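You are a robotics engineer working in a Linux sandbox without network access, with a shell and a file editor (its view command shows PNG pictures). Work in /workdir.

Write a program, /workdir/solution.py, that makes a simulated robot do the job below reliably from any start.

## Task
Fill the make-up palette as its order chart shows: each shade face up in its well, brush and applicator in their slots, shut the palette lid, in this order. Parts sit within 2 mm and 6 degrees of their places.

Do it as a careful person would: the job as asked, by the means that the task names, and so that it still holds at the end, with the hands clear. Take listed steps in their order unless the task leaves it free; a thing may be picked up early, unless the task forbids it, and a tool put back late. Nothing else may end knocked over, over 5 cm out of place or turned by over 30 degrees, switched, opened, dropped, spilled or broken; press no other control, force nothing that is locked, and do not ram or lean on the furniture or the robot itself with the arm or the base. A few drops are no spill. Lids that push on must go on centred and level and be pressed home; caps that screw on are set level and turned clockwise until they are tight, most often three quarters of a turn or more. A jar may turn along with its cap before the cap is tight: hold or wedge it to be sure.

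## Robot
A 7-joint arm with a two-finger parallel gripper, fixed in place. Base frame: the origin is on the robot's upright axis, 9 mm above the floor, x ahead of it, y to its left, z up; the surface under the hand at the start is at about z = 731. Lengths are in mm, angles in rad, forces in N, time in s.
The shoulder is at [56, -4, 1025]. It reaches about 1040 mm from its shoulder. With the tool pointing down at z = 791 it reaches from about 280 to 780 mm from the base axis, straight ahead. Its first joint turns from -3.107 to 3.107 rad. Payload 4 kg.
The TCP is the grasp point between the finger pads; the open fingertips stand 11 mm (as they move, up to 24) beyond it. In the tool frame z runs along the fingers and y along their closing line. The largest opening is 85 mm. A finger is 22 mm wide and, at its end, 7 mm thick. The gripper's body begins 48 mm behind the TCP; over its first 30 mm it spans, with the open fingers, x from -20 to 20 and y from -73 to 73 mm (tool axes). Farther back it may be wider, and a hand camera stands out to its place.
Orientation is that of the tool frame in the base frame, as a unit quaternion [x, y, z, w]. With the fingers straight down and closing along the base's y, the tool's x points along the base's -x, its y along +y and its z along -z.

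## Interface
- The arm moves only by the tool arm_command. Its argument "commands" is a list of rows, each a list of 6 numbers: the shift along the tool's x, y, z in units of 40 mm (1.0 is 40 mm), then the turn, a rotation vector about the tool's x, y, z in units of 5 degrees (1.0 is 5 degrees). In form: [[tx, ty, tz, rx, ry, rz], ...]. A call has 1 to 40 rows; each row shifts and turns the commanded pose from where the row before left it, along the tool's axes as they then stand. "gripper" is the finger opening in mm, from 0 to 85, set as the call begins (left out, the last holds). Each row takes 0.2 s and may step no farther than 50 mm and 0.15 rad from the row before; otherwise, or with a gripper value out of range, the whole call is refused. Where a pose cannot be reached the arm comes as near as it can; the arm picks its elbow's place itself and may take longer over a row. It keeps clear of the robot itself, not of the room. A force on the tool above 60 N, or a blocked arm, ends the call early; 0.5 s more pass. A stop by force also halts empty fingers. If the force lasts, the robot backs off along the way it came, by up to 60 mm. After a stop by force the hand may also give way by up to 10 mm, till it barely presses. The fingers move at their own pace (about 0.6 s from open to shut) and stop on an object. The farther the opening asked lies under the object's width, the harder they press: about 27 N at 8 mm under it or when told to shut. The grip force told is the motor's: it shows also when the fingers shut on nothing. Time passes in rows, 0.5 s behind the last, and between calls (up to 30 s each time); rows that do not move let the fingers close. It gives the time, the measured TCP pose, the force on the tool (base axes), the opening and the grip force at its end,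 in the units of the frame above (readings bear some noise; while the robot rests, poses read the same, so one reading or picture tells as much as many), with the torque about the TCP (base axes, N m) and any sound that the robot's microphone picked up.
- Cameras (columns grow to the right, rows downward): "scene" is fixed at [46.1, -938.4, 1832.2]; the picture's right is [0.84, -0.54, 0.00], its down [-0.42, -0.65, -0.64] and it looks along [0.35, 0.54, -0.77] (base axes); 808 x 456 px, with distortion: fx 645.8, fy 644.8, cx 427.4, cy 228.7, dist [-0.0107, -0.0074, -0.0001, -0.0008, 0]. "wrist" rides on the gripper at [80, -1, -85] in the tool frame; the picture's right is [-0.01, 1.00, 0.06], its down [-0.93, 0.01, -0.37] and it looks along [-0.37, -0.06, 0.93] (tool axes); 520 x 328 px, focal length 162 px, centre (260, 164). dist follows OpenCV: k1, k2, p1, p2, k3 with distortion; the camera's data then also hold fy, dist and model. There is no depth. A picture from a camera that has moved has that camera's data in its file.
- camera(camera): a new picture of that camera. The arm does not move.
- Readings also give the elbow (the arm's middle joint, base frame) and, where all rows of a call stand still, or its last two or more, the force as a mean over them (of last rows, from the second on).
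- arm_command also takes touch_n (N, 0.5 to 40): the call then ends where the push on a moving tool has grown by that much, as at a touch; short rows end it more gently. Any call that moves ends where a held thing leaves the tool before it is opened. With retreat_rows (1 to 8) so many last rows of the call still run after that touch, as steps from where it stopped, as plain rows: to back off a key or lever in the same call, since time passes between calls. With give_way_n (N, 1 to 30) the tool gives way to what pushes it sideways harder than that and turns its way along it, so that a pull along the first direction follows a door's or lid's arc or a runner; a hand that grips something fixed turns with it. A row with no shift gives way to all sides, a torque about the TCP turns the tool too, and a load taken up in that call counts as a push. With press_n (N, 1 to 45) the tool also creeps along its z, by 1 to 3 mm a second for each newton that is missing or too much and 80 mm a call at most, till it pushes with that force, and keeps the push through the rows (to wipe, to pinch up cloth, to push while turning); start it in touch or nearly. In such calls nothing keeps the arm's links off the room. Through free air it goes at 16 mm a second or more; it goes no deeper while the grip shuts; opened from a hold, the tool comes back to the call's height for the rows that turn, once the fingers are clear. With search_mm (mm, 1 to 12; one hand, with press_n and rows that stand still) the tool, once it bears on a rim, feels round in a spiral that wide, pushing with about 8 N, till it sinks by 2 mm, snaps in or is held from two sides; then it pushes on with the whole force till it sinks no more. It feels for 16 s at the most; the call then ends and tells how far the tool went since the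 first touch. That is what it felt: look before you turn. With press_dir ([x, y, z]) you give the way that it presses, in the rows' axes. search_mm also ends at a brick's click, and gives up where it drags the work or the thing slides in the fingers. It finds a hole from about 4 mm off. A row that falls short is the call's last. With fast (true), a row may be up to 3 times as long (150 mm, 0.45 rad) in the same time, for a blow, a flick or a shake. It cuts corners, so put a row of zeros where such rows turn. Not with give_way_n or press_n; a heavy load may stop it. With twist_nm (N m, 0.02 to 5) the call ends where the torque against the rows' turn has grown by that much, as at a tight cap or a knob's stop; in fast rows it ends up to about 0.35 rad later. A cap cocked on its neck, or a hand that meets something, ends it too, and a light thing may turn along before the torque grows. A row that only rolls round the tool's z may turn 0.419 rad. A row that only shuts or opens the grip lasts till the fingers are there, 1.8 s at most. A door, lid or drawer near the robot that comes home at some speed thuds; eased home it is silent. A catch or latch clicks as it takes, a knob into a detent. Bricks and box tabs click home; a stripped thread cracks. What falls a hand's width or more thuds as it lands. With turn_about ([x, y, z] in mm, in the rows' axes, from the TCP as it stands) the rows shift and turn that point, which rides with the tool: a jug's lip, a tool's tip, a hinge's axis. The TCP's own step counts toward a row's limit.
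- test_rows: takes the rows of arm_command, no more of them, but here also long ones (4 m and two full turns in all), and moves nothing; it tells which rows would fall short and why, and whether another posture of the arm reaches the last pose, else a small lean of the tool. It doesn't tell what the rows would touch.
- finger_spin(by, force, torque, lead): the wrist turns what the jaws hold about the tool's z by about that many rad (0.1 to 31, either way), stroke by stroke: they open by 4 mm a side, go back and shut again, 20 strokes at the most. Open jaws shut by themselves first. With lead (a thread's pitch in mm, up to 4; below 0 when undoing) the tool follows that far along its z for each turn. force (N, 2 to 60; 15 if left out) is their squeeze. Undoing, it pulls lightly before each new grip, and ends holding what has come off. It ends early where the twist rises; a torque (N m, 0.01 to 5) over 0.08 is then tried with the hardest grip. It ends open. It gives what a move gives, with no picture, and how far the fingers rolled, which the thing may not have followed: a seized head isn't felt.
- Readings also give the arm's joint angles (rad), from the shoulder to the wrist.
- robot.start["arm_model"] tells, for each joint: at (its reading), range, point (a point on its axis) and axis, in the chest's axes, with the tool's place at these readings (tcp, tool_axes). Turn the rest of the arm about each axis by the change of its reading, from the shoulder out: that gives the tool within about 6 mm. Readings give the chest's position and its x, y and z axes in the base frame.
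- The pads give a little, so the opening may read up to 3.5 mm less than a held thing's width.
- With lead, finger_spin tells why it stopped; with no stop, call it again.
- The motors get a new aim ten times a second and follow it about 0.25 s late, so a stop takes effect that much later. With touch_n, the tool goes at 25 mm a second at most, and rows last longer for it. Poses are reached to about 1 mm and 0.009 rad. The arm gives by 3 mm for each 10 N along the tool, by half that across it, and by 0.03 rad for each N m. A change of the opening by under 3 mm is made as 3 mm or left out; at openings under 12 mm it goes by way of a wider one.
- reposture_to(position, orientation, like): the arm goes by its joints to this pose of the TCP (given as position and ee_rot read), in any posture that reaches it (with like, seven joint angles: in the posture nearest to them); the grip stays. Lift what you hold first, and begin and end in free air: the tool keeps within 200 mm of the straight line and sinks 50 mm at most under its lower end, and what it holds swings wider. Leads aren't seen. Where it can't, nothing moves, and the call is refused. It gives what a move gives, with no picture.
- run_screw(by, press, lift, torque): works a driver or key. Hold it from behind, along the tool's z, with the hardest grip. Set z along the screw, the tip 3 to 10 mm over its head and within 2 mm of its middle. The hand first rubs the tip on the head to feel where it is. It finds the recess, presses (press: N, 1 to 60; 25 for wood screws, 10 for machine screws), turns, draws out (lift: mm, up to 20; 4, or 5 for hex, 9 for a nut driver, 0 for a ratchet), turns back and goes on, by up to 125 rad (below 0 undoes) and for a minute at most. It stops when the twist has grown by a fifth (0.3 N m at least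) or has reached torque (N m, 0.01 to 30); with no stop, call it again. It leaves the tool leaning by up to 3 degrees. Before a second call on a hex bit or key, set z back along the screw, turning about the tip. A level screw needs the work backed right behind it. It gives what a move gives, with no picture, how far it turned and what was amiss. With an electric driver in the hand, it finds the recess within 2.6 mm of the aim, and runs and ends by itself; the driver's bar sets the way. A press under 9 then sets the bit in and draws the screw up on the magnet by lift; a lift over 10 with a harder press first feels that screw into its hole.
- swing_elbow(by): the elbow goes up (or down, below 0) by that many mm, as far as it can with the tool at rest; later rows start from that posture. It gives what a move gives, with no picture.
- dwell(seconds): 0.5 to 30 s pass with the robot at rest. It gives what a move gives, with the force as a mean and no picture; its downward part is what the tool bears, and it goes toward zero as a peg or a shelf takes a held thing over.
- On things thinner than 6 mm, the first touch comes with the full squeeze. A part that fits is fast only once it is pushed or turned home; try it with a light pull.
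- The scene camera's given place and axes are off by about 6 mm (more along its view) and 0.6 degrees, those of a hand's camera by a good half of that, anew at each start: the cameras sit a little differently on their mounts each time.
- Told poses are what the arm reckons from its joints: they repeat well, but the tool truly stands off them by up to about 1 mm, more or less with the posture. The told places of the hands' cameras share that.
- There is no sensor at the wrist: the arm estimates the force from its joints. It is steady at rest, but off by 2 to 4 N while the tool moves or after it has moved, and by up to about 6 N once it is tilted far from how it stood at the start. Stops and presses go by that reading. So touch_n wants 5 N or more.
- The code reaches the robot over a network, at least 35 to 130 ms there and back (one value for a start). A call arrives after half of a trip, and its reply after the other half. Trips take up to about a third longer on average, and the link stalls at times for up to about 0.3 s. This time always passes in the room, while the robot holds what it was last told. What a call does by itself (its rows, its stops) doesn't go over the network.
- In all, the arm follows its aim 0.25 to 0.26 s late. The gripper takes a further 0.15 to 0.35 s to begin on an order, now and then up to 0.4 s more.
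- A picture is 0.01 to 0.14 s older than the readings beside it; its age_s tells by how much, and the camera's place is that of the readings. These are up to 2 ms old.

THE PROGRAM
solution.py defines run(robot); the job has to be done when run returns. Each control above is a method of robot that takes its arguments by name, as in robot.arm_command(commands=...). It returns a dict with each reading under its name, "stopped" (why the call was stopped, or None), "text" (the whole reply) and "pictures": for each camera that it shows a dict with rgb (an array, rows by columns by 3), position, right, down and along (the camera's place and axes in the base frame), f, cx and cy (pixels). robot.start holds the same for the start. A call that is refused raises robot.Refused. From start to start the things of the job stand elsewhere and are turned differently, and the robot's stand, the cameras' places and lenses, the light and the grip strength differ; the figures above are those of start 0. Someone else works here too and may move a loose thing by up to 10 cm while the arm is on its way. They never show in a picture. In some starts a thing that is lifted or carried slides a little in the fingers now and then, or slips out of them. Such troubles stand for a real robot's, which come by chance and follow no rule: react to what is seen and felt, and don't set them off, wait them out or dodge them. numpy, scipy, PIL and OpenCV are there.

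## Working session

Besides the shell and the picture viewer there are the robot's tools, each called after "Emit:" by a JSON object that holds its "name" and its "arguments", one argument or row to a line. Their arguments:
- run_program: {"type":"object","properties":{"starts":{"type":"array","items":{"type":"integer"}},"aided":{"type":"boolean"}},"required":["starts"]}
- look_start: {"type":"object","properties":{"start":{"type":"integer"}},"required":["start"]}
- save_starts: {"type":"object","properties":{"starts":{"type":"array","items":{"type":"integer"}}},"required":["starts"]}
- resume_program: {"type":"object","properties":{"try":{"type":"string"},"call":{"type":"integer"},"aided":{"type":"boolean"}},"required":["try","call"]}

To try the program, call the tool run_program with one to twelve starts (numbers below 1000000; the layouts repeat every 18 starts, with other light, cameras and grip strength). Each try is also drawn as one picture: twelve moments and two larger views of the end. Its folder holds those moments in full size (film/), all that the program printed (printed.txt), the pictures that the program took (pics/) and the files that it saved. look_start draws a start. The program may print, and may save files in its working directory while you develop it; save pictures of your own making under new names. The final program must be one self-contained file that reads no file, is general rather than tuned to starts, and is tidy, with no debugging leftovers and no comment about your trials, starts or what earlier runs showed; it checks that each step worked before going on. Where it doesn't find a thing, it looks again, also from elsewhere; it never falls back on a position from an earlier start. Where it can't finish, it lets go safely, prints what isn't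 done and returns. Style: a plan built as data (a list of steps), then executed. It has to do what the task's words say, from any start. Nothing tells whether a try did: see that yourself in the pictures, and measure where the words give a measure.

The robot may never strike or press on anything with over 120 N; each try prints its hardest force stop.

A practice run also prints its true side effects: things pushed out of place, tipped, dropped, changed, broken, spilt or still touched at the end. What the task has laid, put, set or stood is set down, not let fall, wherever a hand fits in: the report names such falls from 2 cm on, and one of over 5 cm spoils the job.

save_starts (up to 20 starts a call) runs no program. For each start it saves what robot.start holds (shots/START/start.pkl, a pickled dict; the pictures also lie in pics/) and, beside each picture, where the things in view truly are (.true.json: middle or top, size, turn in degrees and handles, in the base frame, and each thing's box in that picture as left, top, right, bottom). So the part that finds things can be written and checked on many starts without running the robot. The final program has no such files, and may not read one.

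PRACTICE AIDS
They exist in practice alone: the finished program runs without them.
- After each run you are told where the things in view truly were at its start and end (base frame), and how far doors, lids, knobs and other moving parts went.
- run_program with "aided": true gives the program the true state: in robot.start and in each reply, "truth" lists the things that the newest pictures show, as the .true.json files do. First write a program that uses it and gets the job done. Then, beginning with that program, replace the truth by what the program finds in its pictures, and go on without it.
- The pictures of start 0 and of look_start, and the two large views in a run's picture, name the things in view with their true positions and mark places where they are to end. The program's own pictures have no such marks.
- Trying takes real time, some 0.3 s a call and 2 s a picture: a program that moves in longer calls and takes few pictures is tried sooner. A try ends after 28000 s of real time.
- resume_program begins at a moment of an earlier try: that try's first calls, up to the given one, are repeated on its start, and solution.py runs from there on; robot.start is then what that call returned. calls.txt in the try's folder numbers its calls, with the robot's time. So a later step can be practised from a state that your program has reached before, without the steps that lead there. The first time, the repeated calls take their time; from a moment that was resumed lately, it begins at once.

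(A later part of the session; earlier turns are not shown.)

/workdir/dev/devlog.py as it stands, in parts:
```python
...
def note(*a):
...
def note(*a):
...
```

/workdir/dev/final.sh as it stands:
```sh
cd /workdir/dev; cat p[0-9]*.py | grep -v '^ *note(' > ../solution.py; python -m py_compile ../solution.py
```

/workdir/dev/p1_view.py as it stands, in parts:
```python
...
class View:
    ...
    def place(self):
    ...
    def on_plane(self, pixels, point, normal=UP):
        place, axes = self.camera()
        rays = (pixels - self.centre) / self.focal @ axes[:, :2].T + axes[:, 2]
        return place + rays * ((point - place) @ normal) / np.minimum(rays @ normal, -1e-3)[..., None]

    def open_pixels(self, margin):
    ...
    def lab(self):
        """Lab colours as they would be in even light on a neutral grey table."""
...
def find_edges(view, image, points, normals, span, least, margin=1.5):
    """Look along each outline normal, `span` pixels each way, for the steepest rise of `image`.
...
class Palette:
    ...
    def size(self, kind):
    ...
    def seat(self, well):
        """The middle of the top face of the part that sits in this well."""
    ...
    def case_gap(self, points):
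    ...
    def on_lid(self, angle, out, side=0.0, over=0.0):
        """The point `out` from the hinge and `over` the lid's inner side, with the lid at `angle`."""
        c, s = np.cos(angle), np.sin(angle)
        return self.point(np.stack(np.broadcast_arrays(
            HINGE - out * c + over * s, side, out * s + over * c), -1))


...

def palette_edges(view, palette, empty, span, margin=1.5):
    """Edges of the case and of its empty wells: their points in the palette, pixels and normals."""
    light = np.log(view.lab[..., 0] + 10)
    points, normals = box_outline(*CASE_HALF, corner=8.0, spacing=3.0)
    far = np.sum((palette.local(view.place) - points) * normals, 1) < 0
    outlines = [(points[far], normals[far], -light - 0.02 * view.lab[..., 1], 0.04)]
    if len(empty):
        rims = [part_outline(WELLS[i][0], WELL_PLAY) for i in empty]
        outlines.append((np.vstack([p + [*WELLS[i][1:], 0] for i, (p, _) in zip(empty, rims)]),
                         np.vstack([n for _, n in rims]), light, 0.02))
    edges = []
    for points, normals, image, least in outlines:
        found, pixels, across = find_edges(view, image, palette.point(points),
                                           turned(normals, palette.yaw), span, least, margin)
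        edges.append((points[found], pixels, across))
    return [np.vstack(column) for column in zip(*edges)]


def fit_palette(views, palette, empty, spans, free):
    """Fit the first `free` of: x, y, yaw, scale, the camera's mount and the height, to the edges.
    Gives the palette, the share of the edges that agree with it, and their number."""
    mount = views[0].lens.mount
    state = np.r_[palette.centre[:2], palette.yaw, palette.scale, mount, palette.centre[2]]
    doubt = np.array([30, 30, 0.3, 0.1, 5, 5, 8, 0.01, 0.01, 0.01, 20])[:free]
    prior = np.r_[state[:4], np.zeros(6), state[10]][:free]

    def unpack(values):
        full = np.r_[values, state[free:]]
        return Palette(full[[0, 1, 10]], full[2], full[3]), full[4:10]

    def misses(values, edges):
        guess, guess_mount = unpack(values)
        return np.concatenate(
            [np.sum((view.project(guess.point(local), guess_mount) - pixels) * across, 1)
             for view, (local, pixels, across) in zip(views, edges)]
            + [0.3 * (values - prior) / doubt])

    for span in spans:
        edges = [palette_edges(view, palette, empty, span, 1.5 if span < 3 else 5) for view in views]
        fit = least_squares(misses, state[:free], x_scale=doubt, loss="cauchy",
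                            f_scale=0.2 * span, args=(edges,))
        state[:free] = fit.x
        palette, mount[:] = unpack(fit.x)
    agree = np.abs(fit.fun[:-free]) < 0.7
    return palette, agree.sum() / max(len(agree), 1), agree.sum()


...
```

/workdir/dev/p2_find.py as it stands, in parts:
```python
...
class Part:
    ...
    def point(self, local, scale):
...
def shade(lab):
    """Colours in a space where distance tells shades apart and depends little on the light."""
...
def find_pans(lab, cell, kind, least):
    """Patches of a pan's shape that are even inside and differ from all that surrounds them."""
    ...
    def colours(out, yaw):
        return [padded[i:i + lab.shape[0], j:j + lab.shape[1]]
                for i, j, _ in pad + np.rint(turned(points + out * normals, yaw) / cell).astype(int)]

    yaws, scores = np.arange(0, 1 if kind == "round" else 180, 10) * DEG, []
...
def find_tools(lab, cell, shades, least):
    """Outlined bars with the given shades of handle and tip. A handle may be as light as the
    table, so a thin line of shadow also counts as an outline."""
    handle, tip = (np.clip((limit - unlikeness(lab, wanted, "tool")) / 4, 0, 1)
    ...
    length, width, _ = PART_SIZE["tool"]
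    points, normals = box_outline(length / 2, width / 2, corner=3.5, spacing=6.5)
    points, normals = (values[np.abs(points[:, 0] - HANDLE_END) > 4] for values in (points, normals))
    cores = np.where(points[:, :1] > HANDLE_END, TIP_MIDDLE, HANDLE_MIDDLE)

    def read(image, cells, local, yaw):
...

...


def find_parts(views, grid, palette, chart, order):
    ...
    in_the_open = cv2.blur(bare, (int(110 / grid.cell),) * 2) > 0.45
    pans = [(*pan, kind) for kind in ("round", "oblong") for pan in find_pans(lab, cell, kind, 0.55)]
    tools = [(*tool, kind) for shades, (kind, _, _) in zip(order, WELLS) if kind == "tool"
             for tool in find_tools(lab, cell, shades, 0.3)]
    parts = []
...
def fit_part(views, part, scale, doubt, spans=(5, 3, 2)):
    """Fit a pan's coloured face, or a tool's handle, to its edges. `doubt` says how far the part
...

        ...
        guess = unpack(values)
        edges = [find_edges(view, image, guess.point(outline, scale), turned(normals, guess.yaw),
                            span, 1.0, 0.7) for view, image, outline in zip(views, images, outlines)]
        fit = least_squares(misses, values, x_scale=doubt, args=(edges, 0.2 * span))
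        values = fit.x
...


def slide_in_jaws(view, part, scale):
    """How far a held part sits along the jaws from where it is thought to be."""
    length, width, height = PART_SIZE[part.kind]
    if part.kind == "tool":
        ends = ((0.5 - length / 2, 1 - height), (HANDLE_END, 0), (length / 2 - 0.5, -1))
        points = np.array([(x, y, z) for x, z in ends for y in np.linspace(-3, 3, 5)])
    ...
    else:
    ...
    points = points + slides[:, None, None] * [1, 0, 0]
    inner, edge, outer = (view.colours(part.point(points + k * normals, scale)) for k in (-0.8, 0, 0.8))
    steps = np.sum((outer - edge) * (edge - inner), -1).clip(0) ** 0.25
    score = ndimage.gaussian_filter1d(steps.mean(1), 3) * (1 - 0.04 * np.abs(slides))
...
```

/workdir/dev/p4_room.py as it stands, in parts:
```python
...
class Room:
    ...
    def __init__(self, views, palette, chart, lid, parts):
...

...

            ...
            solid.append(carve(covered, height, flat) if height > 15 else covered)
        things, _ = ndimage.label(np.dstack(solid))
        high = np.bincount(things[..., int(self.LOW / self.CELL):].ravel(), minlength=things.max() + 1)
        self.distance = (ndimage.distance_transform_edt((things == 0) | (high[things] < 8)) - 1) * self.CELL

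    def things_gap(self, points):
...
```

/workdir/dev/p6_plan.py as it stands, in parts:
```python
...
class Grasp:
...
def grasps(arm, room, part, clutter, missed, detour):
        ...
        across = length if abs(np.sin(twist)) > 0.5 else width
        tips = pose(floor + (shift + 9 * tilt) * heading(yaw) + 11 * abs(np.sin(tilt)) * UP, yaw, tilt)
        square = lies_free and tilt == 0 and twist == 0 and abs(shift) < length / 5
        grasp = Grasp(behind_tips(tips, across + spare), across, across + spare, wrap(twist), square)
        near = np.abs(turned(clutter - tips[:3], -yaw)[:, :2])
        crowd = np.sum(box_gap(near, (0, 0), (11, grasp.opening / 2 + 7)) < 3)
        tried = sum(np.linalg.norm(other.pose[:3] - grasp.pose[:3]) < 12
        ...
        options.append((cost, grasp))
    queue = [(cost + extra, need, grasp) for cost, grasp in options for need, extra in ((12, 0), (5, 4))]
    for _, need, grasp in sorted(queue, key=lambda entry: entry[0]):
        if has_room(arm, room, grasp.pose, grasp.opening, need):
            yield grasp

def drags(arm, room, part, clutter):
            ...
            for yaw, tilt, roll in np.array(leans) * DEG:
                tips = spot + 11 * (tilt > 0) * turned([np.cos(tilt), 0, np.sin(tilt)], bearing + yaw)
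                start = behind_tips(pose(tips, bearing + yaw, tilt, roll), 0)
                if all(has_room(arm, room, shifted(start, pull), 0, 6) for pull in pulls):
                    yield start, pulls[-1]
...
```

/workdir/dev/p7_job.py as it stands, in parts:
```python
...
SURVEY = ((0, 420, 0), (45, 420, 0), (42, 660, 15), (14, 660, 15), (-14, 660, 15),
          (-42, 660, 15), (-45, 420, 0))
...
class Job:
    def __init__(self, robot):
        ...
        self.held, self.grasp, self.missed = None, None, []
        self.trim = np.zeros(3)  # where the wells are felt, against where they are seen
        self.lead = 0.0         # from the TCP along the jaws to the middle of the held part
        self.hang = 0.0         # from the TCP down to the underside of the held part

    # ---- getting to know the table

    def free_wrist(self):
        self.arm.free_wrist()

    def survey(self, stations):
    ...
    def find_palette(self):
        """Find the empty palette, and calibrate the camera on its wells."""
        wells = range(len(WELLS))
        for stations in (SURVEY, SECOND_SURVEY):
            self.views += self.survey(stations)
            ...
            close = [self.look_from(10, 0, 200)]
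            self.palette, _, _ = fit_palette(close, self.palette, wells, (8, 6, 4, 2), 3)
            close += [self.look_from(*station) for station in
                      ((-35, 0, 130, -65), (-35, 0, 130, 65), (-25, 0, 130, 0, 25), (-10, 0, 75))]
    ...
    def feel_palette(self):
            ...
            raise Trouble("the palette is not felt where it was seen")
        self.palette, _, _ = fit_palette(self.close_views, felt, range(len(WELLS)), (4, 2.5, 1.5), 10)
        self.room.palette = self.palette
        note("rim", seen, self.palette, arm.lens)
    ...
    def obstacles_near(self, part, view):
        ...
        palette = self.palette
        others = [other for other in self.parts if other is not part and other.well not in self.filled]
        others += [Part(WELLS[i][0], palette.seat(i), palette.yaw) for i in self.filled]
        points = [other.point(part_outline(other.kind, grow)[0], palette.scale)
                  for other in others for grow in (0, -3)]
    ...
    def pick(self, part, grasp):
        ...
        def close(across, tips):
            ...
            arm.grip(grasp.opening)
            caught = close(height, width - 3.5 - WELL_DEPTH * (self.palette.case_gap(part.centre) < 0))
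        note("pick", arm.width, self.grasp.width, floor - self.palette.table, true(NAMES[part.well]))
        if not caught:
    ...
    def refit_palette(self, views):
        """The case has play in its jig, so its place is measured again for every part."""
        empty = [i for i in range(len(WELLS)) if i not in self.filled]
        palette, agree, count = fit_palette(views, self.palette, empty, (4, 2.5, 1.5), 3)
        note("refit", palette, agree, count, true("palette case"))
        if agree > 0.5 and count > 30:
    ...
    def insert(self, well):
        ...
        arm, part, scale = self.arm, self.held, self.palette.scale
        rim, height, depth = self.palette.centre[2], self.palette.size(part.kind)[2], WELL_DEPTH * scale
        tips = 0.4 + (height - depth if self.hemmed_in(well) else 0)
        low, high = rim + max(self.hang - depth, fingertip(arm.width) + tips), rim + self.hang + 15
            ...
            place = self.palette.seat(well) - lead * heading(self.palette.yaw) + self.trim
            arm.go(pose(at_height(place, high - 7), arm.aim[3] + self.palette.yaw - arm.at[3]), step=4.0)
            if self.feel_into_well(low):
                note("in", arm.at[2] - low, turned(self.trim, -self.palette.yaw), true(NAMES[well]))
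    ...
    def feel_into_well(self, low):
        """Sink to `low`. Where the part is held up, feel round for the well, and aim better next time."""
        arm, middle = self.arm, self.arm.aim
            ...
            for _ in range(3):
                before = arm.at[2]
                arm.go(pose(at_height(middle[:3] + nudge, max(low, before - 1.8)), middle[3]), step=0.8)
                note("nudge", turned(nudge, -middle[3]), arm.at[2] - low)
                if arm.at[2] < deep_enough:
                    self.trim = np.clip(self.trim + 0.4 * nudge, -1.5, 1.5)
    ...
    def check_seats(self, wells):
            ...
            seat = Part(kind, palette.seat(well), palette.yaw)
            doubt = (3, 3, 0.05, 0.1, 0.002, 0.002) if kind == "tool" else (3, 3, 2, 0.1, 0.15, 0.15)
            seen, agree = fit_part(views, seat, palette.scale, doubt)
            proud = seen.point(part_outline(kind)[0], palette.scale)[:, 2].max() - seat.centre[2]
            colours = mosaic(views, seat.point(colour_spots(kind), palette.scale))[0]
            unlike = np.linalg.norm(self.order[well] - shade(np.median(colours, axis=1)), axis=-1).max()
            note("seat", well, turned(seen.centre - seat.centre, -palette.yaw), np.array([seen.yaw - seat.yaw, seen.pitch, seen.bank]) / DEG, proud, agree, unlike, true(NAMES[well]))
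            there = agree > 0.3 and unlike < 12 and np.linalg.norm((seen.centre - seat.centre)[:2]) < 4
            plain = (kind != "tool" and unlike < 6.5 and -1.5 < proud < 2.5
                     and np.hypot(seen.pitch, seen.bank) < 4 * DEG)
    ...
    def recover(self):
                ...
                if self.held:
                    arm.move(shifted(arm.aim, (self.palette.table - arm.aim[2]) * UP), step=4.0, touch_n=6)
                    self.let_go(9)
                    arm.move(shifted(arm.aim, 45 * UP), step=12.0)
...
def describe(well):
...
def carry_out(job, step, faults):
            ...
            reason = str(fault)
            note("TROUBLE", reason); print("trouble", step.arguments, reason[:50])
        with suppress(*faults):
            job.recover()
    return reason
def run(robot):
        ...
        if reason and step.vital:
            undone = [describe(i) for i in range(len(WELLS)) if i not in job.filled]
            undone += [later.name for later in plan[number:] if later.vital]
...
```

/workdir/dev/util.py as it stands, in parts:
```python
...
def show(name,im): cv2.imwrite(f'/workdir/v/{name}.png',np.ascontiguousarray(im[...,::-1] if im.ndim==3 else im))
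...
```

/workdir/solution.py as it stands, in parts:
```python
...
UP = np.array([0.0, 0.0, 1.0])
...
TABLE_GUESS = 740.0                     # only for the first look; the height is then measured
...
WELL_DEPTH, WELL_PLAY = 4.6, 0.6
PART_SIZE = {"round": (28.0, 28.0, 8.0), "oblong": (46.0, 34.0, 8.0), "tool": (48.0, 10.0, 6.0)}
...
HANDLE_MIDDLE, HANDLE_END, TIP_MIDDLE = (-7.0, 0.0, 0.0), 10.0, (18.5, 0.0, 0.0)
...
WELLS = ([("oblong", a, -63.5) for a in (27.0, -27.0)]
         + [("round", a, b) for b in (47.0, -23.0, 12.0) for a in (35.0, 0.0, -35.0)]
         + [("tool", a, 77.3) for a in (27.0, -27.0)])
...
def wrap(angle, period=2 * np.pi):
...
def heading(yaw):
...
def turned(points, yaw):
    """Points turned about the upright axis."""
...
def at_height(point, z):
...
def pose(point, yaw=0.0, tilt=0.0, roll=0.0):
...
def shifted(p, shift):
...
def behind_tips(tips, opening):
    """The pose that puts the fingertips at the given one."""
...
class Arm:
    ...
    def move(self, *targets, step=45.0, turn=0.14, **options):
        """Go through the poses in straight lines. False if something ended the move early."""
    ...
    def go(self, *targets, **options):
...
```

```bash
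cd /workdir/dev && mkdir -p bak24 && cp p[0-9]*.py bak24/ && cat > /tmp/wrap.py <<'EOF'
def rep(f, a, b):
    s = open(f).read()
    assert s.count(a) == 1, (f, a, s.count(a))
    open(f, 'w').write(s.replace(a, b))

f='p1_view.py'
rep(f, '''        return place + rays * ((point - place) @ normal) / np.minimum(rays @ normal, -1e-3)[..., None]
''', '''        depths = (point - place) @ normal / np.minimum(rays @ normal, -1e-3)
        return place + rays * depths[..., None]
''')
rep(f, '''"""The point `out` from the hinge and `over` the lid's inner side, with the lid at `angle`."""''',
 '''"""The point `out` from the hinge and `over` the inner side of the lid at `angle`."""''')
rep(f, '''        edges = [palette_edges(view, palette, empty, span, 1.5 if span < 3 else 5) for view in views]
''', '''        margin = 1.5 if span < 3 else 5
        edges = [palette_edges(view, palette, empty, span, margin) for view in views]
''')
rep(f, 'def palette_edges(view, palette, empty, span, margin=1.5):', 'def palette_edges(view, palette, empty, span, margin):')

f='p2_find.py'
rep(f, '''        return [padded[i:i + lab.shape[0], j:j + lab.shape[1]]
                for i, j, _ in pad + np.rint(turned(points + out * normals, yaw) / cell).astype(int)]
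''', '''        corners = pad + np.rint(turned(points + out * normals, yaw) / cell).astype(int)
        return [padded[i:i + lab.shape[0], j:j + lab.shape[1]] for i, j, _ in corners]
''')
rep(f, '''    points, normals = (values[np.abs(points[:, 0] - HANDLE_END) > 4] for values in (points, normals))
''', '''    off_the_seam = np.abs(points[:, 0] - HANDLE_END) > 4
    points, normals = points[off_the_seam], normals[off_the_seam]
''')
rep(f, '''    pans = [(*pan, kind) for kind in ("round", "oblong") for pan in find_pans(lab, cell, kind, 0.55)]
''', '''    pans = [(*pan, kind) for kind in ("round", "oblong")
            for pan in find_pans(lab, cell, kind, 0.55)]
''')
rep(f, '''        edges = [find_edges(view, image, guess.point(outline, scale), turned(normals, guess.yaw),
                            span, 1.0, 0.7) for view, image, outline in zip(views, images, outlines)]
''', '''        outward = turned(normals, guess.yaw)
        edges = [find_edges(view, image, guess.point(outline, scale), outward, span, 1.0, 0.7)
                 for view, image, outline in zip(views, images, outlines)]
''')
rep(f, '''    inner, edge, outer = (view.colours(part.point(points + k * normals, scale)) for k in (-0.8, 0, 0.8))
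''', '''    inner, edge, outer = (view.colours(part.point(points + out * normals, scale))
                          for out in (-0.8, 0, 0.8))
''')

f='p4_room.py'
rep(f, '''        things, _ = ndimage.label(np.dstack(solid))
        high = np.bincount(things[..., int(self.LOW / self.CELL):].ravel(), minlength=things.max() + 1)
        self.distance = (ndimage.distance_transform_edt((things == 0) | (high[things] < 8)) - 1) * self.CELL
''', '''        things, count = ndimage.label(np.dstack(solid))
        high = np.bincount(things[..., int(self.LOW / self.CELL):].ravel(), minlength=count + 1)
        free = (things == 0) | (high[things] < 8)
        self.distance = (ndimage.distance_transform_edt(free) - 1) * self.CELL
''')

f='p6_plan.py'
rep(f, '''        tips = pose(floor + (shift + 9 * tilt) * heading(yaw) + 11 * abs(np.sin(tilt)) * UP, yaw, tilt)
''', '''        offset = (shift + 9 * tilt) * heading(yaw) + 11 * abs(np.sin(tilt)) * UP
        tips, opening = pose(floor + offset, yaw, tilt), across + spare
''')
rep(f, '''        grasp = Grasp(behind_tips(tips, across + spare), across, across + spare, wrap(twist), square)
''', '''        grasp = Grasp(behind_tips(tips, opening), across, opening, wrap(twist), square)
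''')
rep(f, '(11, grasp.opening / 2 + 7)) < 3)', '(11, opening / 2 + 7)) < 3)')
rep(f, '''    queue = [(cost + extra, need, grasp) for cost, grasp in options for need, extra in ((12, 0), (5, 4))]
''', '''    queue = [(cost + extra, need, grasp) for cost, grasp in options
             for need, extra in ((12, 0), (5, 4))]
''')
rep(f, '''                tips = spot + 11 * (tilt > 0) * turned([np.cos(tilt), 0, np.sin(tilt)], bearing + yaw)
                start = behind_tips(pose(tips, bearing + yaw, tilt, roll), 0)
''', '''                corner = 11 * (tilt > 0) * turned([np.cos(tilt), 0, np.sin(tilt)], bearing + yaw)
                start = behind_tips(pose(spot + corner, bearing + yaw, tilt, roll), 0)
''')

f='p7_job.py'
rep(f, '''        self.palette, _, _ = fit_palette(self.close_views, felt, range(len(WELLS)), (4, 2.5, 1.5), 10)
''', '''        self.palette, _, _ = fit_palette(self.close_views, felt, self.empty, (4, 2.5, 1.5), 10)
''')
rep(f, '''        self.hang = 0.0         # from the TCP down to the underside of the held part

''', '''        self.hang = 0.0         # from the TCP down to the underside of the held part

    @property
    def empty(self):
        return [i for i in range(len(WELLS)) if i not in self.filled]

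''')
rep(f, '''        self.trim = np.zeros(3)  # where the wells are felt, against where they are seen
        self.lead = 0.0         # from the TCP along the jaws to the middle of the held part
        self.hang = 0.0         # from''', '''        self.trim = np.zeros(3)     # where the wells are felt, against where they are seen
        self.lead = 0.0             # from the TCP along the jaws to the middle of the held part
        self.hang = 0.0             # from''')
rep(f, '''        wells = range(len(WELLS))
        for stations in (SURVEY''', '''        for stations in (SURVEY''')
rep(f, 'fit_palette(close, self.palette, wells, (8, 6, 4, 2), 3)', 'fit_palette(close, self.palette, self.empty, (8, 6, 4, 2), 3)')
rep(f, '''fit_palette(close, self.palette, wells,
''', '''fit_palette(close, self.palette, self.empty,
''')
rep(f, '''        empty = [i for i in range(len(WELLS)) if i not in self.filled]
        palette, agree, count = fit_palette(views, self.palette, empty, (4, 2.5, 1.5), 3)
''', '''        palette, agree, count = fit_palette(views, self.palette, self.empty, (4, 2.5, 1.5), 3)
''')
rep(f, 'undone = [describe(i) for i in range(len(WELLS)) if i not in job.filled]', 'undone = [describe(well) for well in job.empty]')
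rep(f, '''        others = [other for other in self.parts if other is not part and other.well not in self.filled]
''', '''        others = [other for other in self.parts
                  if other is not part and other.well not in self.filled]
''')
rep(f, '''            caught = close(height, width - 3.5 - WELL_DEPTH * (self.palette.case_gap(part.centre) < 0))
''', '''            sunk = WELL_DEPTH if self.palette.case_gap(part.centre) < 0 else 0
            caught = close(height, width - 3.5 - sunk)
''')
rep(f, '''        rim, height, depth = self.palette.centre[2], self.palette.size(part.kind)[2], WELL_DEPTH * scale
''', '''        rim, depth = self.palette.centre[2], WELL_DEPTH * scale
        height = self.palette.size(part.kind)[2]
''')
rep(f, '''            arm.go(pose(at_height(place, high - 7), arm.aim[3] + self.palette.yaw - arm.at[3]), step=4.0)
''', '''            yaw = arm.aim[3] + self.palette.yaw - arm.at[3]
            arm.go(pose(at_height(place, high - 7), yaw), step=4.0)
''')
rep(f, '''"""Sink to `low`. Where the part is held up, feel round for the well, and aim better next time."""''',
'''"""Sink to `low`. If the part is held up, feel round for the well and trim the aim."""''')
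rep(f, '''                before = arm.at[2]
                arm.go(pose(at_height(middle[:3] + nudge, max(low, before - 1.8)), middle[3]), step=0.8)
''', '''                before = arm.at[2]
                deeper = at_height(middle[:3] + nudge, max(low, before - 1.8))
                arm.go(pose(deeper, middle[3]), step=0.8)
''')
rep(f, '''            doubt = (3, 3, 0.05, 0.1, 0.002, 0.002) if kind == "tool" else (3, 3, 2, 0.1, 0.15, 0.15)
            seen, agree = fit_part(views, seat, palette.scale, doubt)
''', '''            rise, lean = (0.05, 0.002) if kind == "tool" else (2, 0.15)
            seen, agree = fit_part(views, seat, palette.scale, (3, 3, rise, 0.1, lean, lean))
''')
rep(f, '''            unlike = np.linalg.norm(self.order[well] - shade(np.median(colours, axis=1)), axis=-1).max()
''', '''            shades = shade(np.median(colours, axis=1))
            unlike = np.linalg.norm(self.order[well] - shades, axis=-1).max()
''')
rep(f, '''            there = agree > 0.3 and unlike < 12 and np.linalg.norm((seen.centre - seat.centre)[:2]) < 4
''', '''            there = (agree > 0.3 and unlike < 12
                     and np.linalg.norm((seen.centre - seat.centre)[:2]) < 4)
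''')
rep(f, '''                    arm.move(shifted(arm.aim, (self.palette.table - arm.aim[2]) * UP), step=4.0, touch_n=6)
''', '''                    down = shifted(arm.aim, (self.palette.table - arm.aim[2]) * UP)
                    arm.move(down, step=4.0, touch_n=6)
''')
rep(f, '''            note("TROUBLE", reason); print("trouble", step.arguments, reason[:50])
''', '''            note("TROUBLE", reason)
            print(f"Setback in step '{step.name}': {reason}")
''')
EOF
python /tmp/wrap.py && bash final.sh && awk 'length>100' ../solution.py; cat > /tmp/unused.py <<'EOF'
import ast, collections
src=open('/workdir/solution.py').read(); t=ast.parse(src)
loads=collections.Counter()
for n in ast.walk(t):
    if isinstance(n, ast.Name) and isinstance(n.ctx, ast.Load): loads[n.id]+=1
    if isinstance(n, ast.Attribute) and isinstance(n.ctx, ast.Load): loads['.'+n.attr]+=1
for n in t.body:
    names=[]
    if isinstance(n,(ast.FunctionDef,ast.ClassDef)): names=[n.name]
    elif isinstance(n,ast.Assign): names=[x.id for tg in n.targets for x in ast.walk(tg) if isinstance(x,ast.Name)]
    elif isinstance(n,(ast.Import,ast.ImportFrom)): names=[a.asname or a.name for a in n.names]
    for k in names:
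        if not loads[k]: print('unused global',k)
    if isinstance(n,ast.ClassDef):
        for m in n.body:
            if isinstance(m,ast.FunctionDef) and not m.name.startswith('__') and not loads['.'+m.name]: print('unused method',n.name,m.name)
for n in ast.walk(t):
    if isinstance(n, ast.Attribute) and isinstance(n.ctx, ast.Store) and not loads['.'+n.attr]: print('unused attr', n.attr)
    if isinstance(n,ast.FunctionDef):
        st={x.id for x in ast.walk(n) if isinstance(x,ast.Name) and isinstance(x.ctx,ast.Store)}|{a.arg for a in n.args.args}
        ld={x.id for x in ast.walk(n) if isinstance(x,ast.Name) and isinstance(x.ctx,ast.Load)}
        for k in st-ld-{'_','self'}: print('unused local',n.name,k)
import builtins
defined={x.id for x in ast.walk(t) if isinstance(x,ast.Name) and isinstance(x.ctx,ast.Store)}|{a.arg for a in ast.walk(t) if isinstance(a,ast.arg)}|{n.name for n in ast.walk(t) if isinstance(n,(ast.FunctionDef,ast.ClassDef))}|{a.asname or a.name for a in ast.walk(t) if isinstance(a,ast.alias)}|set(dir(builtins))
print('undefined', [k for k in loads if not k.startswith('.') and k not in defined])
EOF
python /tmp/unused.py; grep -n "on_plane" ../solution.py; wc -l ../solution.py
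```

```text
unused global run
unused local slide_in_jaws width
undefined ['fault']
227:    def on_plane(self, pixels, point, normal=UP):
258:        spots = self.on_plane(np.dstack([columns, rows]), TABLE_GUESS * UP)
784:    return [(flat & agree)[grid.index(view.on_plane(pixels, level * UP))]
1286:            seen = self.take_note(view, view.on_plane(view.centre, self.palette.centre), 300)
1716 ../solution.py
```

```bash
cd /workdir/dev && cat > /tmp/wrap2.py <<'EOF'
exec(open('/tmp/wrap.py').read().split("f='p1_view.py'")[0])
rep('p1_view.py', '''    def on_plane(self, pixels, point, normal=UP):
''', '''    def on_level(self, pixels, z):
        """The points at height `z` that these pixels show."""
''')
rep('p1_view.py', '''        depths = (point - place) @ normal / np.minimum(rays @ normal, -1e-3)
        return place + rays * depths[..., None]
''', '''        return place + rays * (z - place[2]) / np.minimum(rays[..., 2:], -1e-3)
''')
rep('p1_view.py', 'self.on_plane(np.dstack([columns, rows]), TABLE_GUESS * UP)', 'self.on_level(np.dstack([columns, rows]), TABLE_GUESS)')
rep('p4_room.py', 'view.on_plane(pixels, level * UP)', 'view.on_level(pixels, level)')
rep('p7_job.py', 'view.on_plane(view.centre, self.palette.centre)', 'view.on_level(view.centre, self.palette.centre[2])')
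rep('p2_find.py', '''    length, width, height = PART_SIZE[part.kind]
    if part.kind == "tool":
        ends''', '''    length, _, height = PART_SIZE[part.kind]
    if part.kind == "tool":
        ends''')
EOF
python /tmp/wrap2.py && bash final.sh && python /tmp/unused.py; grep -n "on_plane" *.py | head; awk 'length>100' ../solution.py
```

```text
unused global run
undefined ['fault']
t23.py:25:        if h>250: mid=v.on_plane(v.centre,P.centre); reach=300; kind='far'
```

Emit:
{"name": "run_program", "arguments": {
  "starts": [216,217,218,219,220,221,222,223,224]
}}

```text
start 216: the program ran to its end; ended at 617 s after 427 calls; force stops 0; side effects: none; picture: runs/024_start216/film.png
truly, at the start (base frame, mm): cream eyeshadow middle [379.0, -517.0, 736.0], turned 161.0 degrees; gold eyeshadow middle [348.0, 133.0, 736.0], turned -135.0 degrees; orange eyeshadow middle [582.0, 133.0, 736.0], turned -139.0 degrees; pink eyeshadow middle [730.0, -10.0, 736.0], turned 176.0 degrees; red eyeshadow middle [377.0, -113.0, 736.0], turned 16.0 degrees; purple eyeshadow middle [404.0, -225.0, 736.0], turned -78.0 degrees; teal eyeshadow middle [740.0, -310.0, 736.0], turned -3.0 degrees; brown eyeshadow middle [387.0, -18.0, 736.0], turned 45.0 degrees; black eyeshadow middle [323.0, -249.0, 736.0], turned -61.0 degrees; pink blusher middle [762.0, 161.0, 736.0], turned 119.0 degrees; brown bronzer middle [722.0, 99.0, 736.0], turned 39.0 degrees; eye brush middle [604.0, -434.0, 734.0], turned -75.0 degrees; sponge applicator middle [505.0, -521.0, 734.0], turned 88.0 degrees; palette lid middle [637.0, -169.0, 807.0], turned to 111.3 degrees (shut 0.0, open 125.0); palette case middle [541.0, -163.0, 741.0], turned -94.0 degrees; green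 eyeshadow middle [631.0, 8.0, 736.0], turned -74.0 degrees
truly, at the end (base frame, mm): cream eyeshadow middle [580.0, -114.0, 747.0], turned -173.0 degrees; gold eyeshadow middle [577.0, -152.0, 747.0], turned -147.0 degrees; orange eyeshadow middle [575.0, -189.0, 747.0], turned -143.0 degrees; pink eyeshadow middle [542.0, -112.0, 747.0], turned -126.0 degrees; red eyeshadow middle [541.0, -149.0, 747.0], turned 22.0 degrees; purple eyeshadow middle [538.0, -186.0, 747.0], turned -65.0 degrees; teal eyeshadow middle [505.0, -110.0, 747.0], turned -19.0 degrees; brown eyeshadow middle [504.0, -147.0, 747.0], turned 43.0 degrees; black eyeshadow middle [501.0, -184.0, 747.0], turned -48.0 degrees; pink blusher middle [564.0, -231.0, 747.0], turned 86.0 degrees; brown bronzer middle [507.0, -228.0, 747.0], turned 86.0 degrees; eye brush middle [574.0, -82.0, 746.0], turned -94.0 degrees; sponge applicator middle [516.0, -78.0, 746.0], turned 86.0 degrees; palette lid middle [538.0, -162.0, 754.0], turned to -0.0 degrees (shut 0.0, open 125.0); palette case middle [540.0, -162.0, 741.0], turned -94.0 degrees; blue eyeshadow middle [453.0, -340.0, 736.0], turned -86.0 degrees
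truly, parts that move: palette lid turns from 0 (shut) to 125 (open) degrees: 111.3 at the start, -0 to 116 on the way, -0 at the end
The palette is filled and shut.

start 217: the program ran to its end; ended at 798 s after 530 calls; force stops 0; side effects: none; picture: runs/024_start217/film.png
truly, at the start (base frame, mm): cream eyeshadow middle [435.0, 209.0, 748.0], turned 53.0 degrees; gold eyeshadow middle [447.0, 43.0, 748.0], turned -162.0 degrees; orange eyeshadow middle [684.0, 382.0, 748.0], turned 87.0 degrees; pink eyeshadow middle [669.0, 108.0, 748.0], turned -42.0 degrees; red eyeshadow middle [474.0, 478.0, 748.0], turned -130.0 degrees; purple eyeshadow middle [633.0, 571.0, 748.0], turned -144.0 degrees; teal eyeshadow middle [763.0, -20.0, 748.0], turned -98.0 degrees; brown eyeshadow middle [540.0, 492.0, 748.0], turned 123.0 degrees; black eyeshadow middle [355.0, 581.0, 748.0], turned 64.0 degrees; pink blusher middle [476.0, 555.0, 748.0], turned -46.0 degrees; brown bronzer middle [338.0, 221.0, 748.0], turned 102.0 degrees; eye brush middle [483.0, -3.0, 747.0], turned -118.0 degrees; sponge applicator middle [673.0, -29.0, 747.0], turned -103.0 degrees; palette lid middle [644.0, 266.0, 818.0], turned to 112.3 degrees (shut 0.0, open 125.0); blue eyeshadow middle [546.0, 101.0, 748.0], turned -68.0 degrees; palette case middle [548.0, 265.0, 754.0], turned -89.0 degrees
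truly, at the end (base frame, mm): cream eyeshadow middle [585.0, 315.0, 759.0], turned 44.0 degrees; gold eyeshadow middle [586.0, 278.0, 759.0], turned -164.0 degrees; orange eyeshadow middle [586.0, 242.0, 759.0], turned 129.0 degrees; pink eyeshadow middle [549.0, 315.0, 759.0], turned -80.0 degrees; red eyeshadow middle [549.0, 278.0, 759.0], turned -161.0 degrees; purple eyeshadow middle [550.0, 242.0, 759.0], turned -152.0 degrees; teal eyeshadow middle [513.0, 314.0, 759.0], turned -123.0 degrees; brown eyeshadow middle [513.0, 278.0, 759.0], turned 92.0 degrees; black eyeshadow middle [513.0, 241.0, 759.0], turned 35.0 degrees; pink blusher middle [579.0, 199.0, 759.0], turned -89.0 degrees; brown bronzer middle [522.0, 198.0, 759.0], turned 91.0 degrees; eye brush middle [577.0, 347.0, 758.0], turned -89.0 degrees; sponge applicator middle [519.0, 347.0, 758.0], turned -90.0 degrees; palette lid middle [548.0, 266.0, 766.0], turned to -0.0 degrees (shut 0.0, open 125.0); palette case middle [550.0, 266.0, 754.0], turned -89.0 degrees; blue eyeshadow middle [546.0, 101.0, 748.0], turned -68.0 degrees
truly, parts that move: palette lid turns from 0 (shut) to 125 (open) degrees: 112.3 at the start, -0 to 116.4 on the way, -0 at the end
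Setback in step 'fill the hinge-side right round well': the fingers did not close on the part
The palette is filled and shut.

start 218: the program ran to its end; ended at 670 s after 458 calls; force stops 0; side effects: none; picture: runs/024_start218/film.png
truly, at the start (base frame, mm): cream eyeshadow middle [740.0, 67.0, 748.0], turned -116.0 degrees; gold eyeshadow middle [484.0, 69.0, 748.0], turned -121.0 degrees; orange eyeshadow middle [426.0, -39.0, 748.0], turned -119.0 degrees; pink eyeshadow middle [418.0, 177.0, 748.0], turned -10.0 degrees; red eyeshadow middle [361.0, 201.0, 748.0], turned -165.0 degrees; purple eyeshadow middle [466.0, 323.0, 748.0], turned 35.0 degrees; teal eyeshadow middle [397.0, 468.0, 748.0], turned 58.0 degrees; brown eyeshadow middle [658.0, -147.0, 748.0], turned 71.0 degrees; black eyeshadow middle [696.0, 267.0, 748.0], turned -135.0 degrees; pink blusher middle [743.0, -33.0, 748.0], turned -143.0 degrees; brown bronzer middle [322.0, 417.0, 748.0], turned 1.0 degrees; eye brush middle [529.0, -16.0, 747.0], turned -67.0 degrees; sponge applicator middle [528.0, -159.0, 747.0], turned -79.0 degrees; palette lid middle [685.0, 206.0, 808.0], turned to 125.0 degrees (shut 0.0, open 125.0); blue eyeshadow middle [571.0, 45.0, 748.0], turned -52.0 degrees; grey swab cup middle [540.0, -332.0, 765.0], turned -45.0 degrees
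truly, at the end (base frame, mm): cream eyeshadow middle [611.0, 247.0, 758.0], turned -170.0 degrees; gold eyeshadow middle [614.0, 212.0, 758.0], turned -126.0 degrees; orange eyeshadow middle [617.0, 176.0, 758.0], turned -122.0 degrees; pink eyeshadow middle [576.0, 244.0, 758.0], turned -21.0 degrees; red eyeshadow middle [579.0, 208.0, 758.0], turned 177.0 degrees; purple eyeshadow middle [581.0, 173.0, 758.0], turned 16.0 degrees; teal eyeshadow middle [540.0, 241.0, 758.0], turned 31.0 degrees; brown eyeshadow middle [543.0, 206.0, 758.0], turned 76.0 degrees; black eyeshadow middle [545.0, 170.0, 758.0], turned 102.0 degrees; pink blusher middle [612.0, 133.0, 758.0], turned -85.0 degrees; brown bronzer middle [557.0, 129.0, 758.0], turned -86.0 degrees; eye brush middle [601.0, 278.0, 757.0], turned -86.0 degrees; sponge applicator middle [545.0, 273.0, 757.0], turned -86.0 degrees; palette lid middle [579.0, 196.0, 765.0], turned to -0.0 degrees (shut 0.0, open 125.0); palette case middle [580.0, 197.0, 753.0], turned -86.0 degrees; blue eyeshadow middle [571.0, 45.0, 748.0], turned -52.0 degrees
truly, parts that move: palette lid turns from 0 (shut) to 125 (open) degrees: 125 at the start, -0 to 125 on the way, -0 at the end
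The palette is filled and shut.

start 219: the program ran to its end; ended at 792 s after 505 calls; force stops 0; side effects: none; picture: runs/024_start219/film.png
truly, at the start (base frame, mm): cream eyeshadow middle [537.0, 320.0, 753.0], turned -175.0 degrees; gold eyeshadow middle [477.0, 154.0, 753.0], turned 31.0 degrees; orange eyeshadow middle [713.0, -146.0, 753.0], turned -3.0 degrees; pink eyeshadow middle [730.0, 145.0, 753.0], turned -83.0 degrees; red eyeshadow middle [604.0, 339.0, 753.0], turned 172.0 degrees; purple eyeshadow middle [648.0, 203.0, 753.0], turned 149.0 degrees; teal eyeshadow middle [423.0, 248.0, 753.0], turned -170.0 degrees; brown eyeshadow middle [407.0, -70.0, 753.0], turned 162.0 degrees; black eyeshadow middle [674.0, -38.0, 753.0], turned -109.0 degrees; pink blusher middle [771.0, 386.0, 753.0], turned 22.0 degrees; brown bronzer middle [527.0, -182.0, 753.0], turned 134.0 degrees; eye brush middle [434.0, -180.0, 752.0], turned -84.0 degrees; sponge applicator middle [664.0, -309.0, 752.0], turned -126.0 degrees; palette lid middle [661.0, 26.0, 813.0], turned to 117.9 degrees (shut 0.0, open 125.0)
truly, at the end (base frame, mm): cream eyeshadow middle [606.0, 74.0, 763.0], turned 166.0 degrees; gold eyeshadow middle [603.0, 41.0, 763.0], turned 8.0 degrees; orange eyeshadow middle [600.0, 8.0, 763.0], turned 5.0 degrees; pink eyeshadow middle [574.0, 77.0, 763.0], turned -10.0 degrees; red eyeshadow middle [571.0, 44.0, 763.0], turned 153.0 degrees; purple eyeshadow middle [568.0, 12.0, 763.0], turned 144.0 degrees; teal eyeshadow middle [541.0, 79.0, 763.0], turned 169.0 degrees; brown eyeshadow middle [538.0, 47.0, 763.0], turned 156.0 degrees; black eyeshadow middle [535.0, 14.0, 763.0], turned 111.0 degrees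; pink blusher middle [590.0, -29.0, 763.0], turned 85.0 degrees; brown bronzer middle [540.0, -24.0, 763.0], turned 85.0 degrees; eye brush middle [601.0, 103.0, 762.0], turned -95.0 degrees; sponge applicator middle [550.0, 107.0, 762.0], turned -94.0 degrees; palette lid middle [569.0, 33.0, 769.0], turned to -0.0 degrees (shut 0.0, open 125.0); palette case middle [570.0, 33.0, 758.0], turned -95.0 degrees; blue eyeshadow middle [471.0, -107.0, 753.0], turned -63.0 degrees
truly, parts that move: palette lid turns from 0 (shut) to 125 (open) degrees: 117.9 at the start, -0 to 118.3 on the way, -0 at the end
Setback in step 'fill the front oblong well': stopped in row 4: the held thing left the tool; the commanded pose is now the measured one
Setback in step 'fill the front centre round well': stopped in row 6: the held thing left the tool; the commanded pose is now the measured one
The palette is filled and shut.

start 220: the program ran to its end; ended at 649 s after 443 calls; force stops 0; side effects: none; picture: runs/024_start220/film.png
truly, at the start (base frame, mm): cream eyeshadow middle [739.0, -112.0, 739.0], turned 132.0 degrees; gold eyeshadow middle [328.0, 214.0, 739.0], turned 146.0 degrees; orange eyeshadow middle [621.0, 457.0, 739.0], turned -88.0 degrees; pink eyeshadow middle [765.0, 118.0, 739.0], turned -125.0 degrees; red eyeshadow middle [474.0, 396.0, 739.0], turned -157.0 degrees; purple eyeshadow middle [504.0, 156.0, 739.0], turned -18.0 degrees; teal eyeshadow middle [430.0, 496.0, 739.0], turned -57.0 degrees; brown eyeshadow middle [562.0, 90.0, 739.0], turned -150.0 degrees; black eyeshadow middle [521.0, 341.0, 739.0], turned 131.0 degrees; pink blusher middle [461.0, 632.0, 739.0], turned 134.0 degrees; brown bronzer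 middle [517.0, 571.0, 739.0], turned 139.0 degrees; eye brush middle [712.0, -3.0, 738.0], turned -36.0 degrees; sponge applicator middle [764.0, -11.0, 738.0], turned -73.0 degrees; palette lid middle [719.0, 308.0, 804.0], turned to 118.1 degrees (shut 0.0, open 125.0); palette case middle [644.0, 242.0, 744.0], turned -49.0 degrees; blue eyeshadow middle [656.0, 85.0, 739.0], turned -70.0 degrees
truly, at the end (base frame, mm): cream eyeshadow middle [640.0, 301.0, 749.0], turned 158.0 degrees; gold eyeshadow middle [664.0, 275.0, 749.0], turned 139.0 degrees; orange eyeshadow middle [687.0, 248.0, 749.0], turned -95.0 degrees; pink eyeshadow middle [614.0, 278.0, 749.0], turned -112.0 degrees; red eyeshadow middle [637.0, 251.0, 749.0], turned -162.0 degrees; purple eyeshadow middle [660.0, 224.0, 749.0], turned -5.0 degrees; teal eyeshadow middle [587.0, 254.0, 749.0], turned -60.0 degrees; brown eyeshadow middle [610.0, 228.0, 749.0], turned -138.0 degrees; black eyeshadow middle [634.0, 201.0, 749.0], turned 126.0 degrees; pink blusher middle [709.0, 211.0, 749.0], turned 131.0 degrees; brown bronzer middle [668.0, 175.0, 749.0], turned 131.0 degrees; eye brush middle [614.0, 320.0, 748.0], turned -48.0 degrees; sponge applicator middle [572.0, 282.0, 748.0], turned -49.0 degrees; palette lid middle [644.0, 241.0, 756.0], turned to -0.0 degrees (shut 0.0, open 125.0); palette case middle [645.0, 242.0, 744.0], turned -49.0 degrees; blue eyeshadow middle [656.0, 85.0, 739.0], turned -70.0 degrees
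truly, parts that move: palette lid turns from 0 (shut) to 125 (open) degrees: 118.1 at the start, -0 to 121.5 on the way, -0 at the end
Setback in step 'fill the hinge-side centre round well': stopped in row 4: the held thing left the tool; the commanded pose is now the measured one
The palette is filled and shut.

start 221: the program ran to its end; ended at 807 s after 527 calls; force stops 0; side effects: none; picture: runs/024_start221/film.png
truly, at the start (base frame, mm): cream eyeshadow middle [749.0, 31.0, 744.0], turned -87.0 degrees; gold eyeshadow middle [367.0, 1.0, 744.0], turned 166.0 degrees; orange eyeshadow middle [581.0, -242.0, 744.0], turned 0.0 degrees; pink eyeshadow middle [602.0, 308.0, 744.0], turned 112.0 degrees; red eyeshadow middle [449.0, 416.0, 744.0], turned -130.0 degrees; purple eyeshadow middle [549.0, 373.0, 744.0], turned 3.0 degrees; teal eyeshadow middle [688.0, -41.0, 744.0], turned 25.0 degrees; brown eyeshadow middle [677.0, 429.0, 744.0], turned 87.0 degrees; black eyeshadow middle [757.0, 172.0, 744.0], turned -38.0 degrees; pink blusher middle [471.0, 153.0, 744.0], turned 19.0 degrees; brown bronzer middle [513.0, 303.0, 744.0], turned 34.0 degrees; eye brush middle [487.0, -88.0, 743.0], turned -69.0 degrees; sponge applicator middle [702.0, -172.0, 743.0], turned -83.0 degrees; palette lid middle [685.0, 132.0, 810.0], turned to 113.5 degrees (shut 0.0, open 125.0); grey swab cup middle [556.0, -384.0, 761.0], turned -106.0 degrees; blue eyeshadow middle [519.0, -32.0, 744.0], turned -81.0 degrees
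truly, at the end (base frame, mm): cream eyeshadow middle [625.0, 177.0, 754.0], turned -105.0 degrees; gold eyeshadow middle [627.0, 143.0, 754.0], turned 163.0 degrees; orange eyeshadow middle [628.0, 108.0, 754.0], turned 14.0 degrees; pink eyeshadow middle [591.0, 176.0, 754.0], turned 100.0 degrees; red eyeshadow middle [592.0, 141.0, 754.0], turned -146.0 degrees; purple eyeshadow middle [594.0, 106.0, 754.0], turned -10.0 degrees; teal eyeshadow middle [556.0, 174.0, 754.0], turned 28.0 degrees; brown eyeshadow middle [558.0, 139.0, 754.0], turned 85.0 degrees; black eyeshadow middle [559.0, 104.0, 754.0], turned -40.0 degrees; pink blusher middle [622.0, 67.0, 754.0], turned 93.0 degrees; brown bronzer middle [569.0, 64.0, 754.0], turned 93.0 degrees; eye brush middle [616.0, 207.0, 753.0], turned -87.0 degrees; sponge applicator middle [561.0, 205.0, 753.0], turned -87.0 degrees; palette lid middle [592.0, 129.0, 761.0], turned to -0.0 degrees (shut 0.0, open 125.0); palette case middle [593.0, 129.0, 749.0], turned -87.0 degrees; blue eyeshadow middle [519.0, -32.0, 744.0], turned -81.0 degrees
truly, parts that move: palette lid turns from 0 (shut) to 125 (open) degrees: 113.5 at the start, -0 to 115.2 on the way, -0 at the end
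Setback in step 'fill the hinge-side right round well': the fingers did not close on the part
The palette is filled and shut.

start 222: the program ran to its end; ended at 659 s after 452 calls; force stops 0; side effects: none; picture: runs/024_start222/film.png
truly, at the start (base frame, mm): cream eyeshadow middle [529.0, -96.0, 751.0], turned 165.0 degrees; gold eyeshadow middle [634.0, 462.0, 751.0], turned -128.0 degrees; orange eyeshadow middle [750.0, 463.0, 751.0], turned 2.0 degrees; pink eyeshadow middle [634.0, 245.0, 751.0], turned -3.0 degrees; red eyeshadow middle [553.0, 326.0, 751.0], turned 170.0 degrees; purple eyeshadow middle [535.0, 274.0, 751.0], turned 105.0 degrees; teal eyeshadow middle [425.0, -261.0, 751.0], turned -31.0 degrees; brown eyeshadow middle [471.0, 365.0, 751.0], turned -160.0 degrees; black eyeshadow middle [479.0, 281.0, 751.0], turned 101.0 degrees; pink blusher middle [750.0, -83.0, 751.0], turned 161.0 degrees; brown bronzer middle [440.0, -85.0, 751.0], turned -55.0 degrees; eye brush middle [686.0, -78.0, 750.0], turned -78.0 degrees; sponge applicator middle [476.0, -129.0, 750.0], turned -94.0 degrees; palette lid middle [661.0, 101.0, 813.0], turned to 114.1 degrees (shut 0.0, open 125.0); green eyeshadow middle [611.0, 301.0, 751.0], turned -127.0 degrees; palette case middle [574.0, 105.0, 756.0], turned -92.0 degrees
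truly, at the end (base frame, mm): cream eyeshadow middle [608.0, 148.0, 761.0], turned 163.0 degrees; gold eyeshadow middle [607.0, 115.0, 761.0], turned -128.0 degrees; orange eyeshadow middle [606.0, 82.0, 761.0], turned 2.0 degrees; pink eyeshadow middle [575.0, 149.0, 761.0], turned 84.0 degrees; red eyeshadow middle [574.0, 117.0, 761.0], turned 152.0 degrees; purple eyeshadow middle [573.0, 84.0, 761.0], turned 88.0 degrees; teal eyeshadow middle [542.0, 150.0, 761.0], turned -17.0 degrees; brown eyeshadow middle [541.0, 118.0, 761.0], turned -177.0 degrees; black eyeshadow middle [541.0, 85.0, 761.0], turned 83.0 degrees; pink blusher middle [597.0, 45.0, 761.0], turned 88.0 degrees; brown bronzer middle [546.0, 46.0, 761.0], turned -92.0 degrees; eye brush middle [602.0, 177.0, 760.0], turned -92.0 degrees; sponge applicator middle [551.0, 179.0, 760.0], turned -92.0 degrees; palette lid middle [573.0, 105.0, 767.0], turned to -0.0 degrees (shut 0.0, open 125.0); palette case middle [574.0, 105.0, 756.0], turned -92.0 degrees; blue eyeshadow middle [474.0, -28.0, 751.0], turned -84.0 degrees
truly, parts that move: palette lid turns from 0 (shut) to 125 (open) degrees: 114.1 at the start, -0 to 114.8 on the way, -0 at the end
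The palette is filled and shut.

start 223: the program ran to its end; ended at 805 s after 532 calls; force stops 0; side effects: none; picture: runs/024_start223/film.png
truly, at the start (base frame, mm): cream eyeshadow middle [427.0, 49.0, 739.0], turned -83.0 degrees; gold eyeshadow middle [761.0, 306.0, 739.0], turned -86.0 degrees; orange eyeshadow middle [783.0, 219.0, 739.0], turned -83.0 degrees; pink eyeshadow middle [342.0, 195.0, 739.0], turned -83.0 degrees; red eyeshadow middle [781.0, 146.0, 739.0], turned 59.0 degrees; purple eyeshadow middle [680.0, -142.0, 739.0], turned -161.0 degrees; teal eyeshadow middle [439.0, -33.0, 739.0], turned -126.0 degrees; brown eyeshadow middle [553.0, -183.0, 739.0], turned 60.0 degrees; black eyeshadow middle [608.0, 356.0, 739.0], turned 144.0 degrees; pink blusher middle [730.0, 103.0, 739.0], turned -128.0 degrees; brown bronzer middle [751.0, -114.0, 739.0], turned -168.0 degrees; eye brush middle [447.0, -156.0, 738.0], turned -131.0 degrees; sponge applicator middle [700.0, -240.0, 738.0], turned -60.0 degrees; palette lid middle [674.0, 56.0, 800.0], turned to 116.6 degrees (shut 0.0, open 125.0); blue eyeshadow middle [586.0, -132.0, 739.0], turned -71.0 degrees; palette case middle [584.0, 58.0, 744.0], turned -91.0 degrees
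truly, at the end (base frame, mm): cream eyeshadow middle [617.0, 103.0, 749.0], turned -85.0 degrees; gold eyeshadow middle [617.0, 70.0, 749.0], turned -105.0 degrees; orange eyeshadow middle [616.0, 36.0, 749.0], turned -67.0 degrees; pink eyeshadow middle [584.0, 103.0, 749.0], turned -100.0 degrees; red eyeshadow middle [583.0, 71.0, 749.0], turned 63.0 degrees; purple eyeshadow middle [583.0, 37.0, 749.0], turned -163.0 degrees; teal eyeshadow middle [551.0, 104.0, 749.0], turned -128.0 degrees; brown eyeshadow middle [551.0, 71.0, 749.0], turned 73.0 degrees; black eyeshadow middle [550.0, 38.0, 749.0], turned 129.0 degrees; pink blusher middle [607.0, -2.0, 749.0], turned -92.0 degrees; brown bronzer middle [556.0, -1.0, 749.0], turned 89.0 degrees; eye brush middle [611.0, 132.0, 748.0], turned -91.0 degrees; sponge applicator middle [559.0, 133.0, 748.0], turned -91.0 degrees; palette lid middle [582.0, 59.0, 755.0], turned to -0.0 degrees (shut 0.0, open 125.0); palette case middle [583.0, 59.0, 744.0], turned -91.0 degrees; blue eyeshadow middle [586.0, -132.0, 739.0], turned -71.0 degrees
truly, parts that move: palette lid turns from 0 (shut) to 125 (open) degrees: 116.6 at the start, -0 to 116.7 on the way, -0 at the end
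The palette is filled and shut.

start 224: the program ran to its end; ended at 673 s after 460 calls; force stops 0; side effects: none; picture: runs/024_start224/film.png
truly, at the start (base frame, mm): cream eyeshadow middle [719.0, 215.0, 744.0], turned 119.0 degrees; gold eyeshadow middle [518.0, 206.0, 744.0], turned -116.0 degrees; orange eyeshadow middle [456.0, -196.0, 744.0], turned 60.0 degrees; pink eyeshadow middle [393.0, -293.0, 744.0], turned 99.0 degrees; red eyeshadow middle [604.0, -185.0, 744.0], turned -169.0 degrees; purple eyeshadow middle [473.0, -280.0, 744.0], turned 53.0 degrees; teal eyeshadow middle [647.0, 283.0, 744.0], turned 102.0 degrees; brown eyeshadow middle [444.0, 102.0, 744.0], turned 61.0 degrees; black eyeshadow middle [405.0, 288.0, 744.0], turned -87.0 degrees; pink blusher middle [622.0, 157.0, 744.0], turned 106.0 degrees; brown bronzer middle [573.0, 228.0, 744.0], turned -149.0 degrees; eye brush middle [549.0, -248.0, 745.0], turned -69.0 degrees; sponge applicator middle [588.0, -364.0, 743.0], turned -76.0 degrees; palette lid middle [690.0, -1.0, 807.0], turned to 125.0 degrees (shut 0.0, open 125.0); palette case middle [579.0, 7.0, 750.0], turned -94.0 degrees; blue eyeshadow middle [477.0, -137.0, 744.0], turned -68.0 degrees
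truly, at the end (base frame, mm): cream eyeshadow middle [622.0, 55.0, 755.0], turned 114.0 degrees; gold eyeshadow middle [619.0, 18.0, 755.0], turned -136.0 degrees; orange eyeshadow middle [616.0, -19.0, 755.0], turned 71.0 degrees; pink eyeshadow middle [584.0, 58.0, 755.0], turned 124.0 degrees; red eyeshadow middle [581.0, 21.0, 755.0], turned -159.0 degrees; purple eyeshadow middle [579.0, -16.0, 755.0], turned 64.0 degrees; teal eyeshadow middle [547.0, 61.0, 755.0], turned 83.0 degrees; brown eyeshadow middle [544.0, 24.0, 755.0], turned 63.0 degrees; black eyeshadow middle [541.0, -14.0, 755.0], turned -106.0 degrees; pink blusher middle [604.0, -62.0, 755.0], turned 86.0 degrees; brown bronzer middle [547.0, -58.0, 755.0], turned -94.0 degrees; eye brush middle [616.0, 88.0, 754.0], turned -94.0 degrees; sponge applicator middle [557.0, 94.0, 754.0], turned -95.0 degrees; palette lid middle [579.0, 8.0, 762.0], turned to -0.0 degrees (shut 0.0, open 125.0); palette case middle [581.0, 8.0, 750.0], turned -94.0 degrees; blue eyeshadow middle [477.0, -137.0, 744.0], turned -68.0 degrees
truly, parts that move: palette lid turns from 0 (shut) to 125 (open) degrees: 125 at the start, -0 to 125 on the way, -0 at the end
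Setback in step 'fill the front oblong well': a finger came down on something beside the part
The palette is filled and shut.
```

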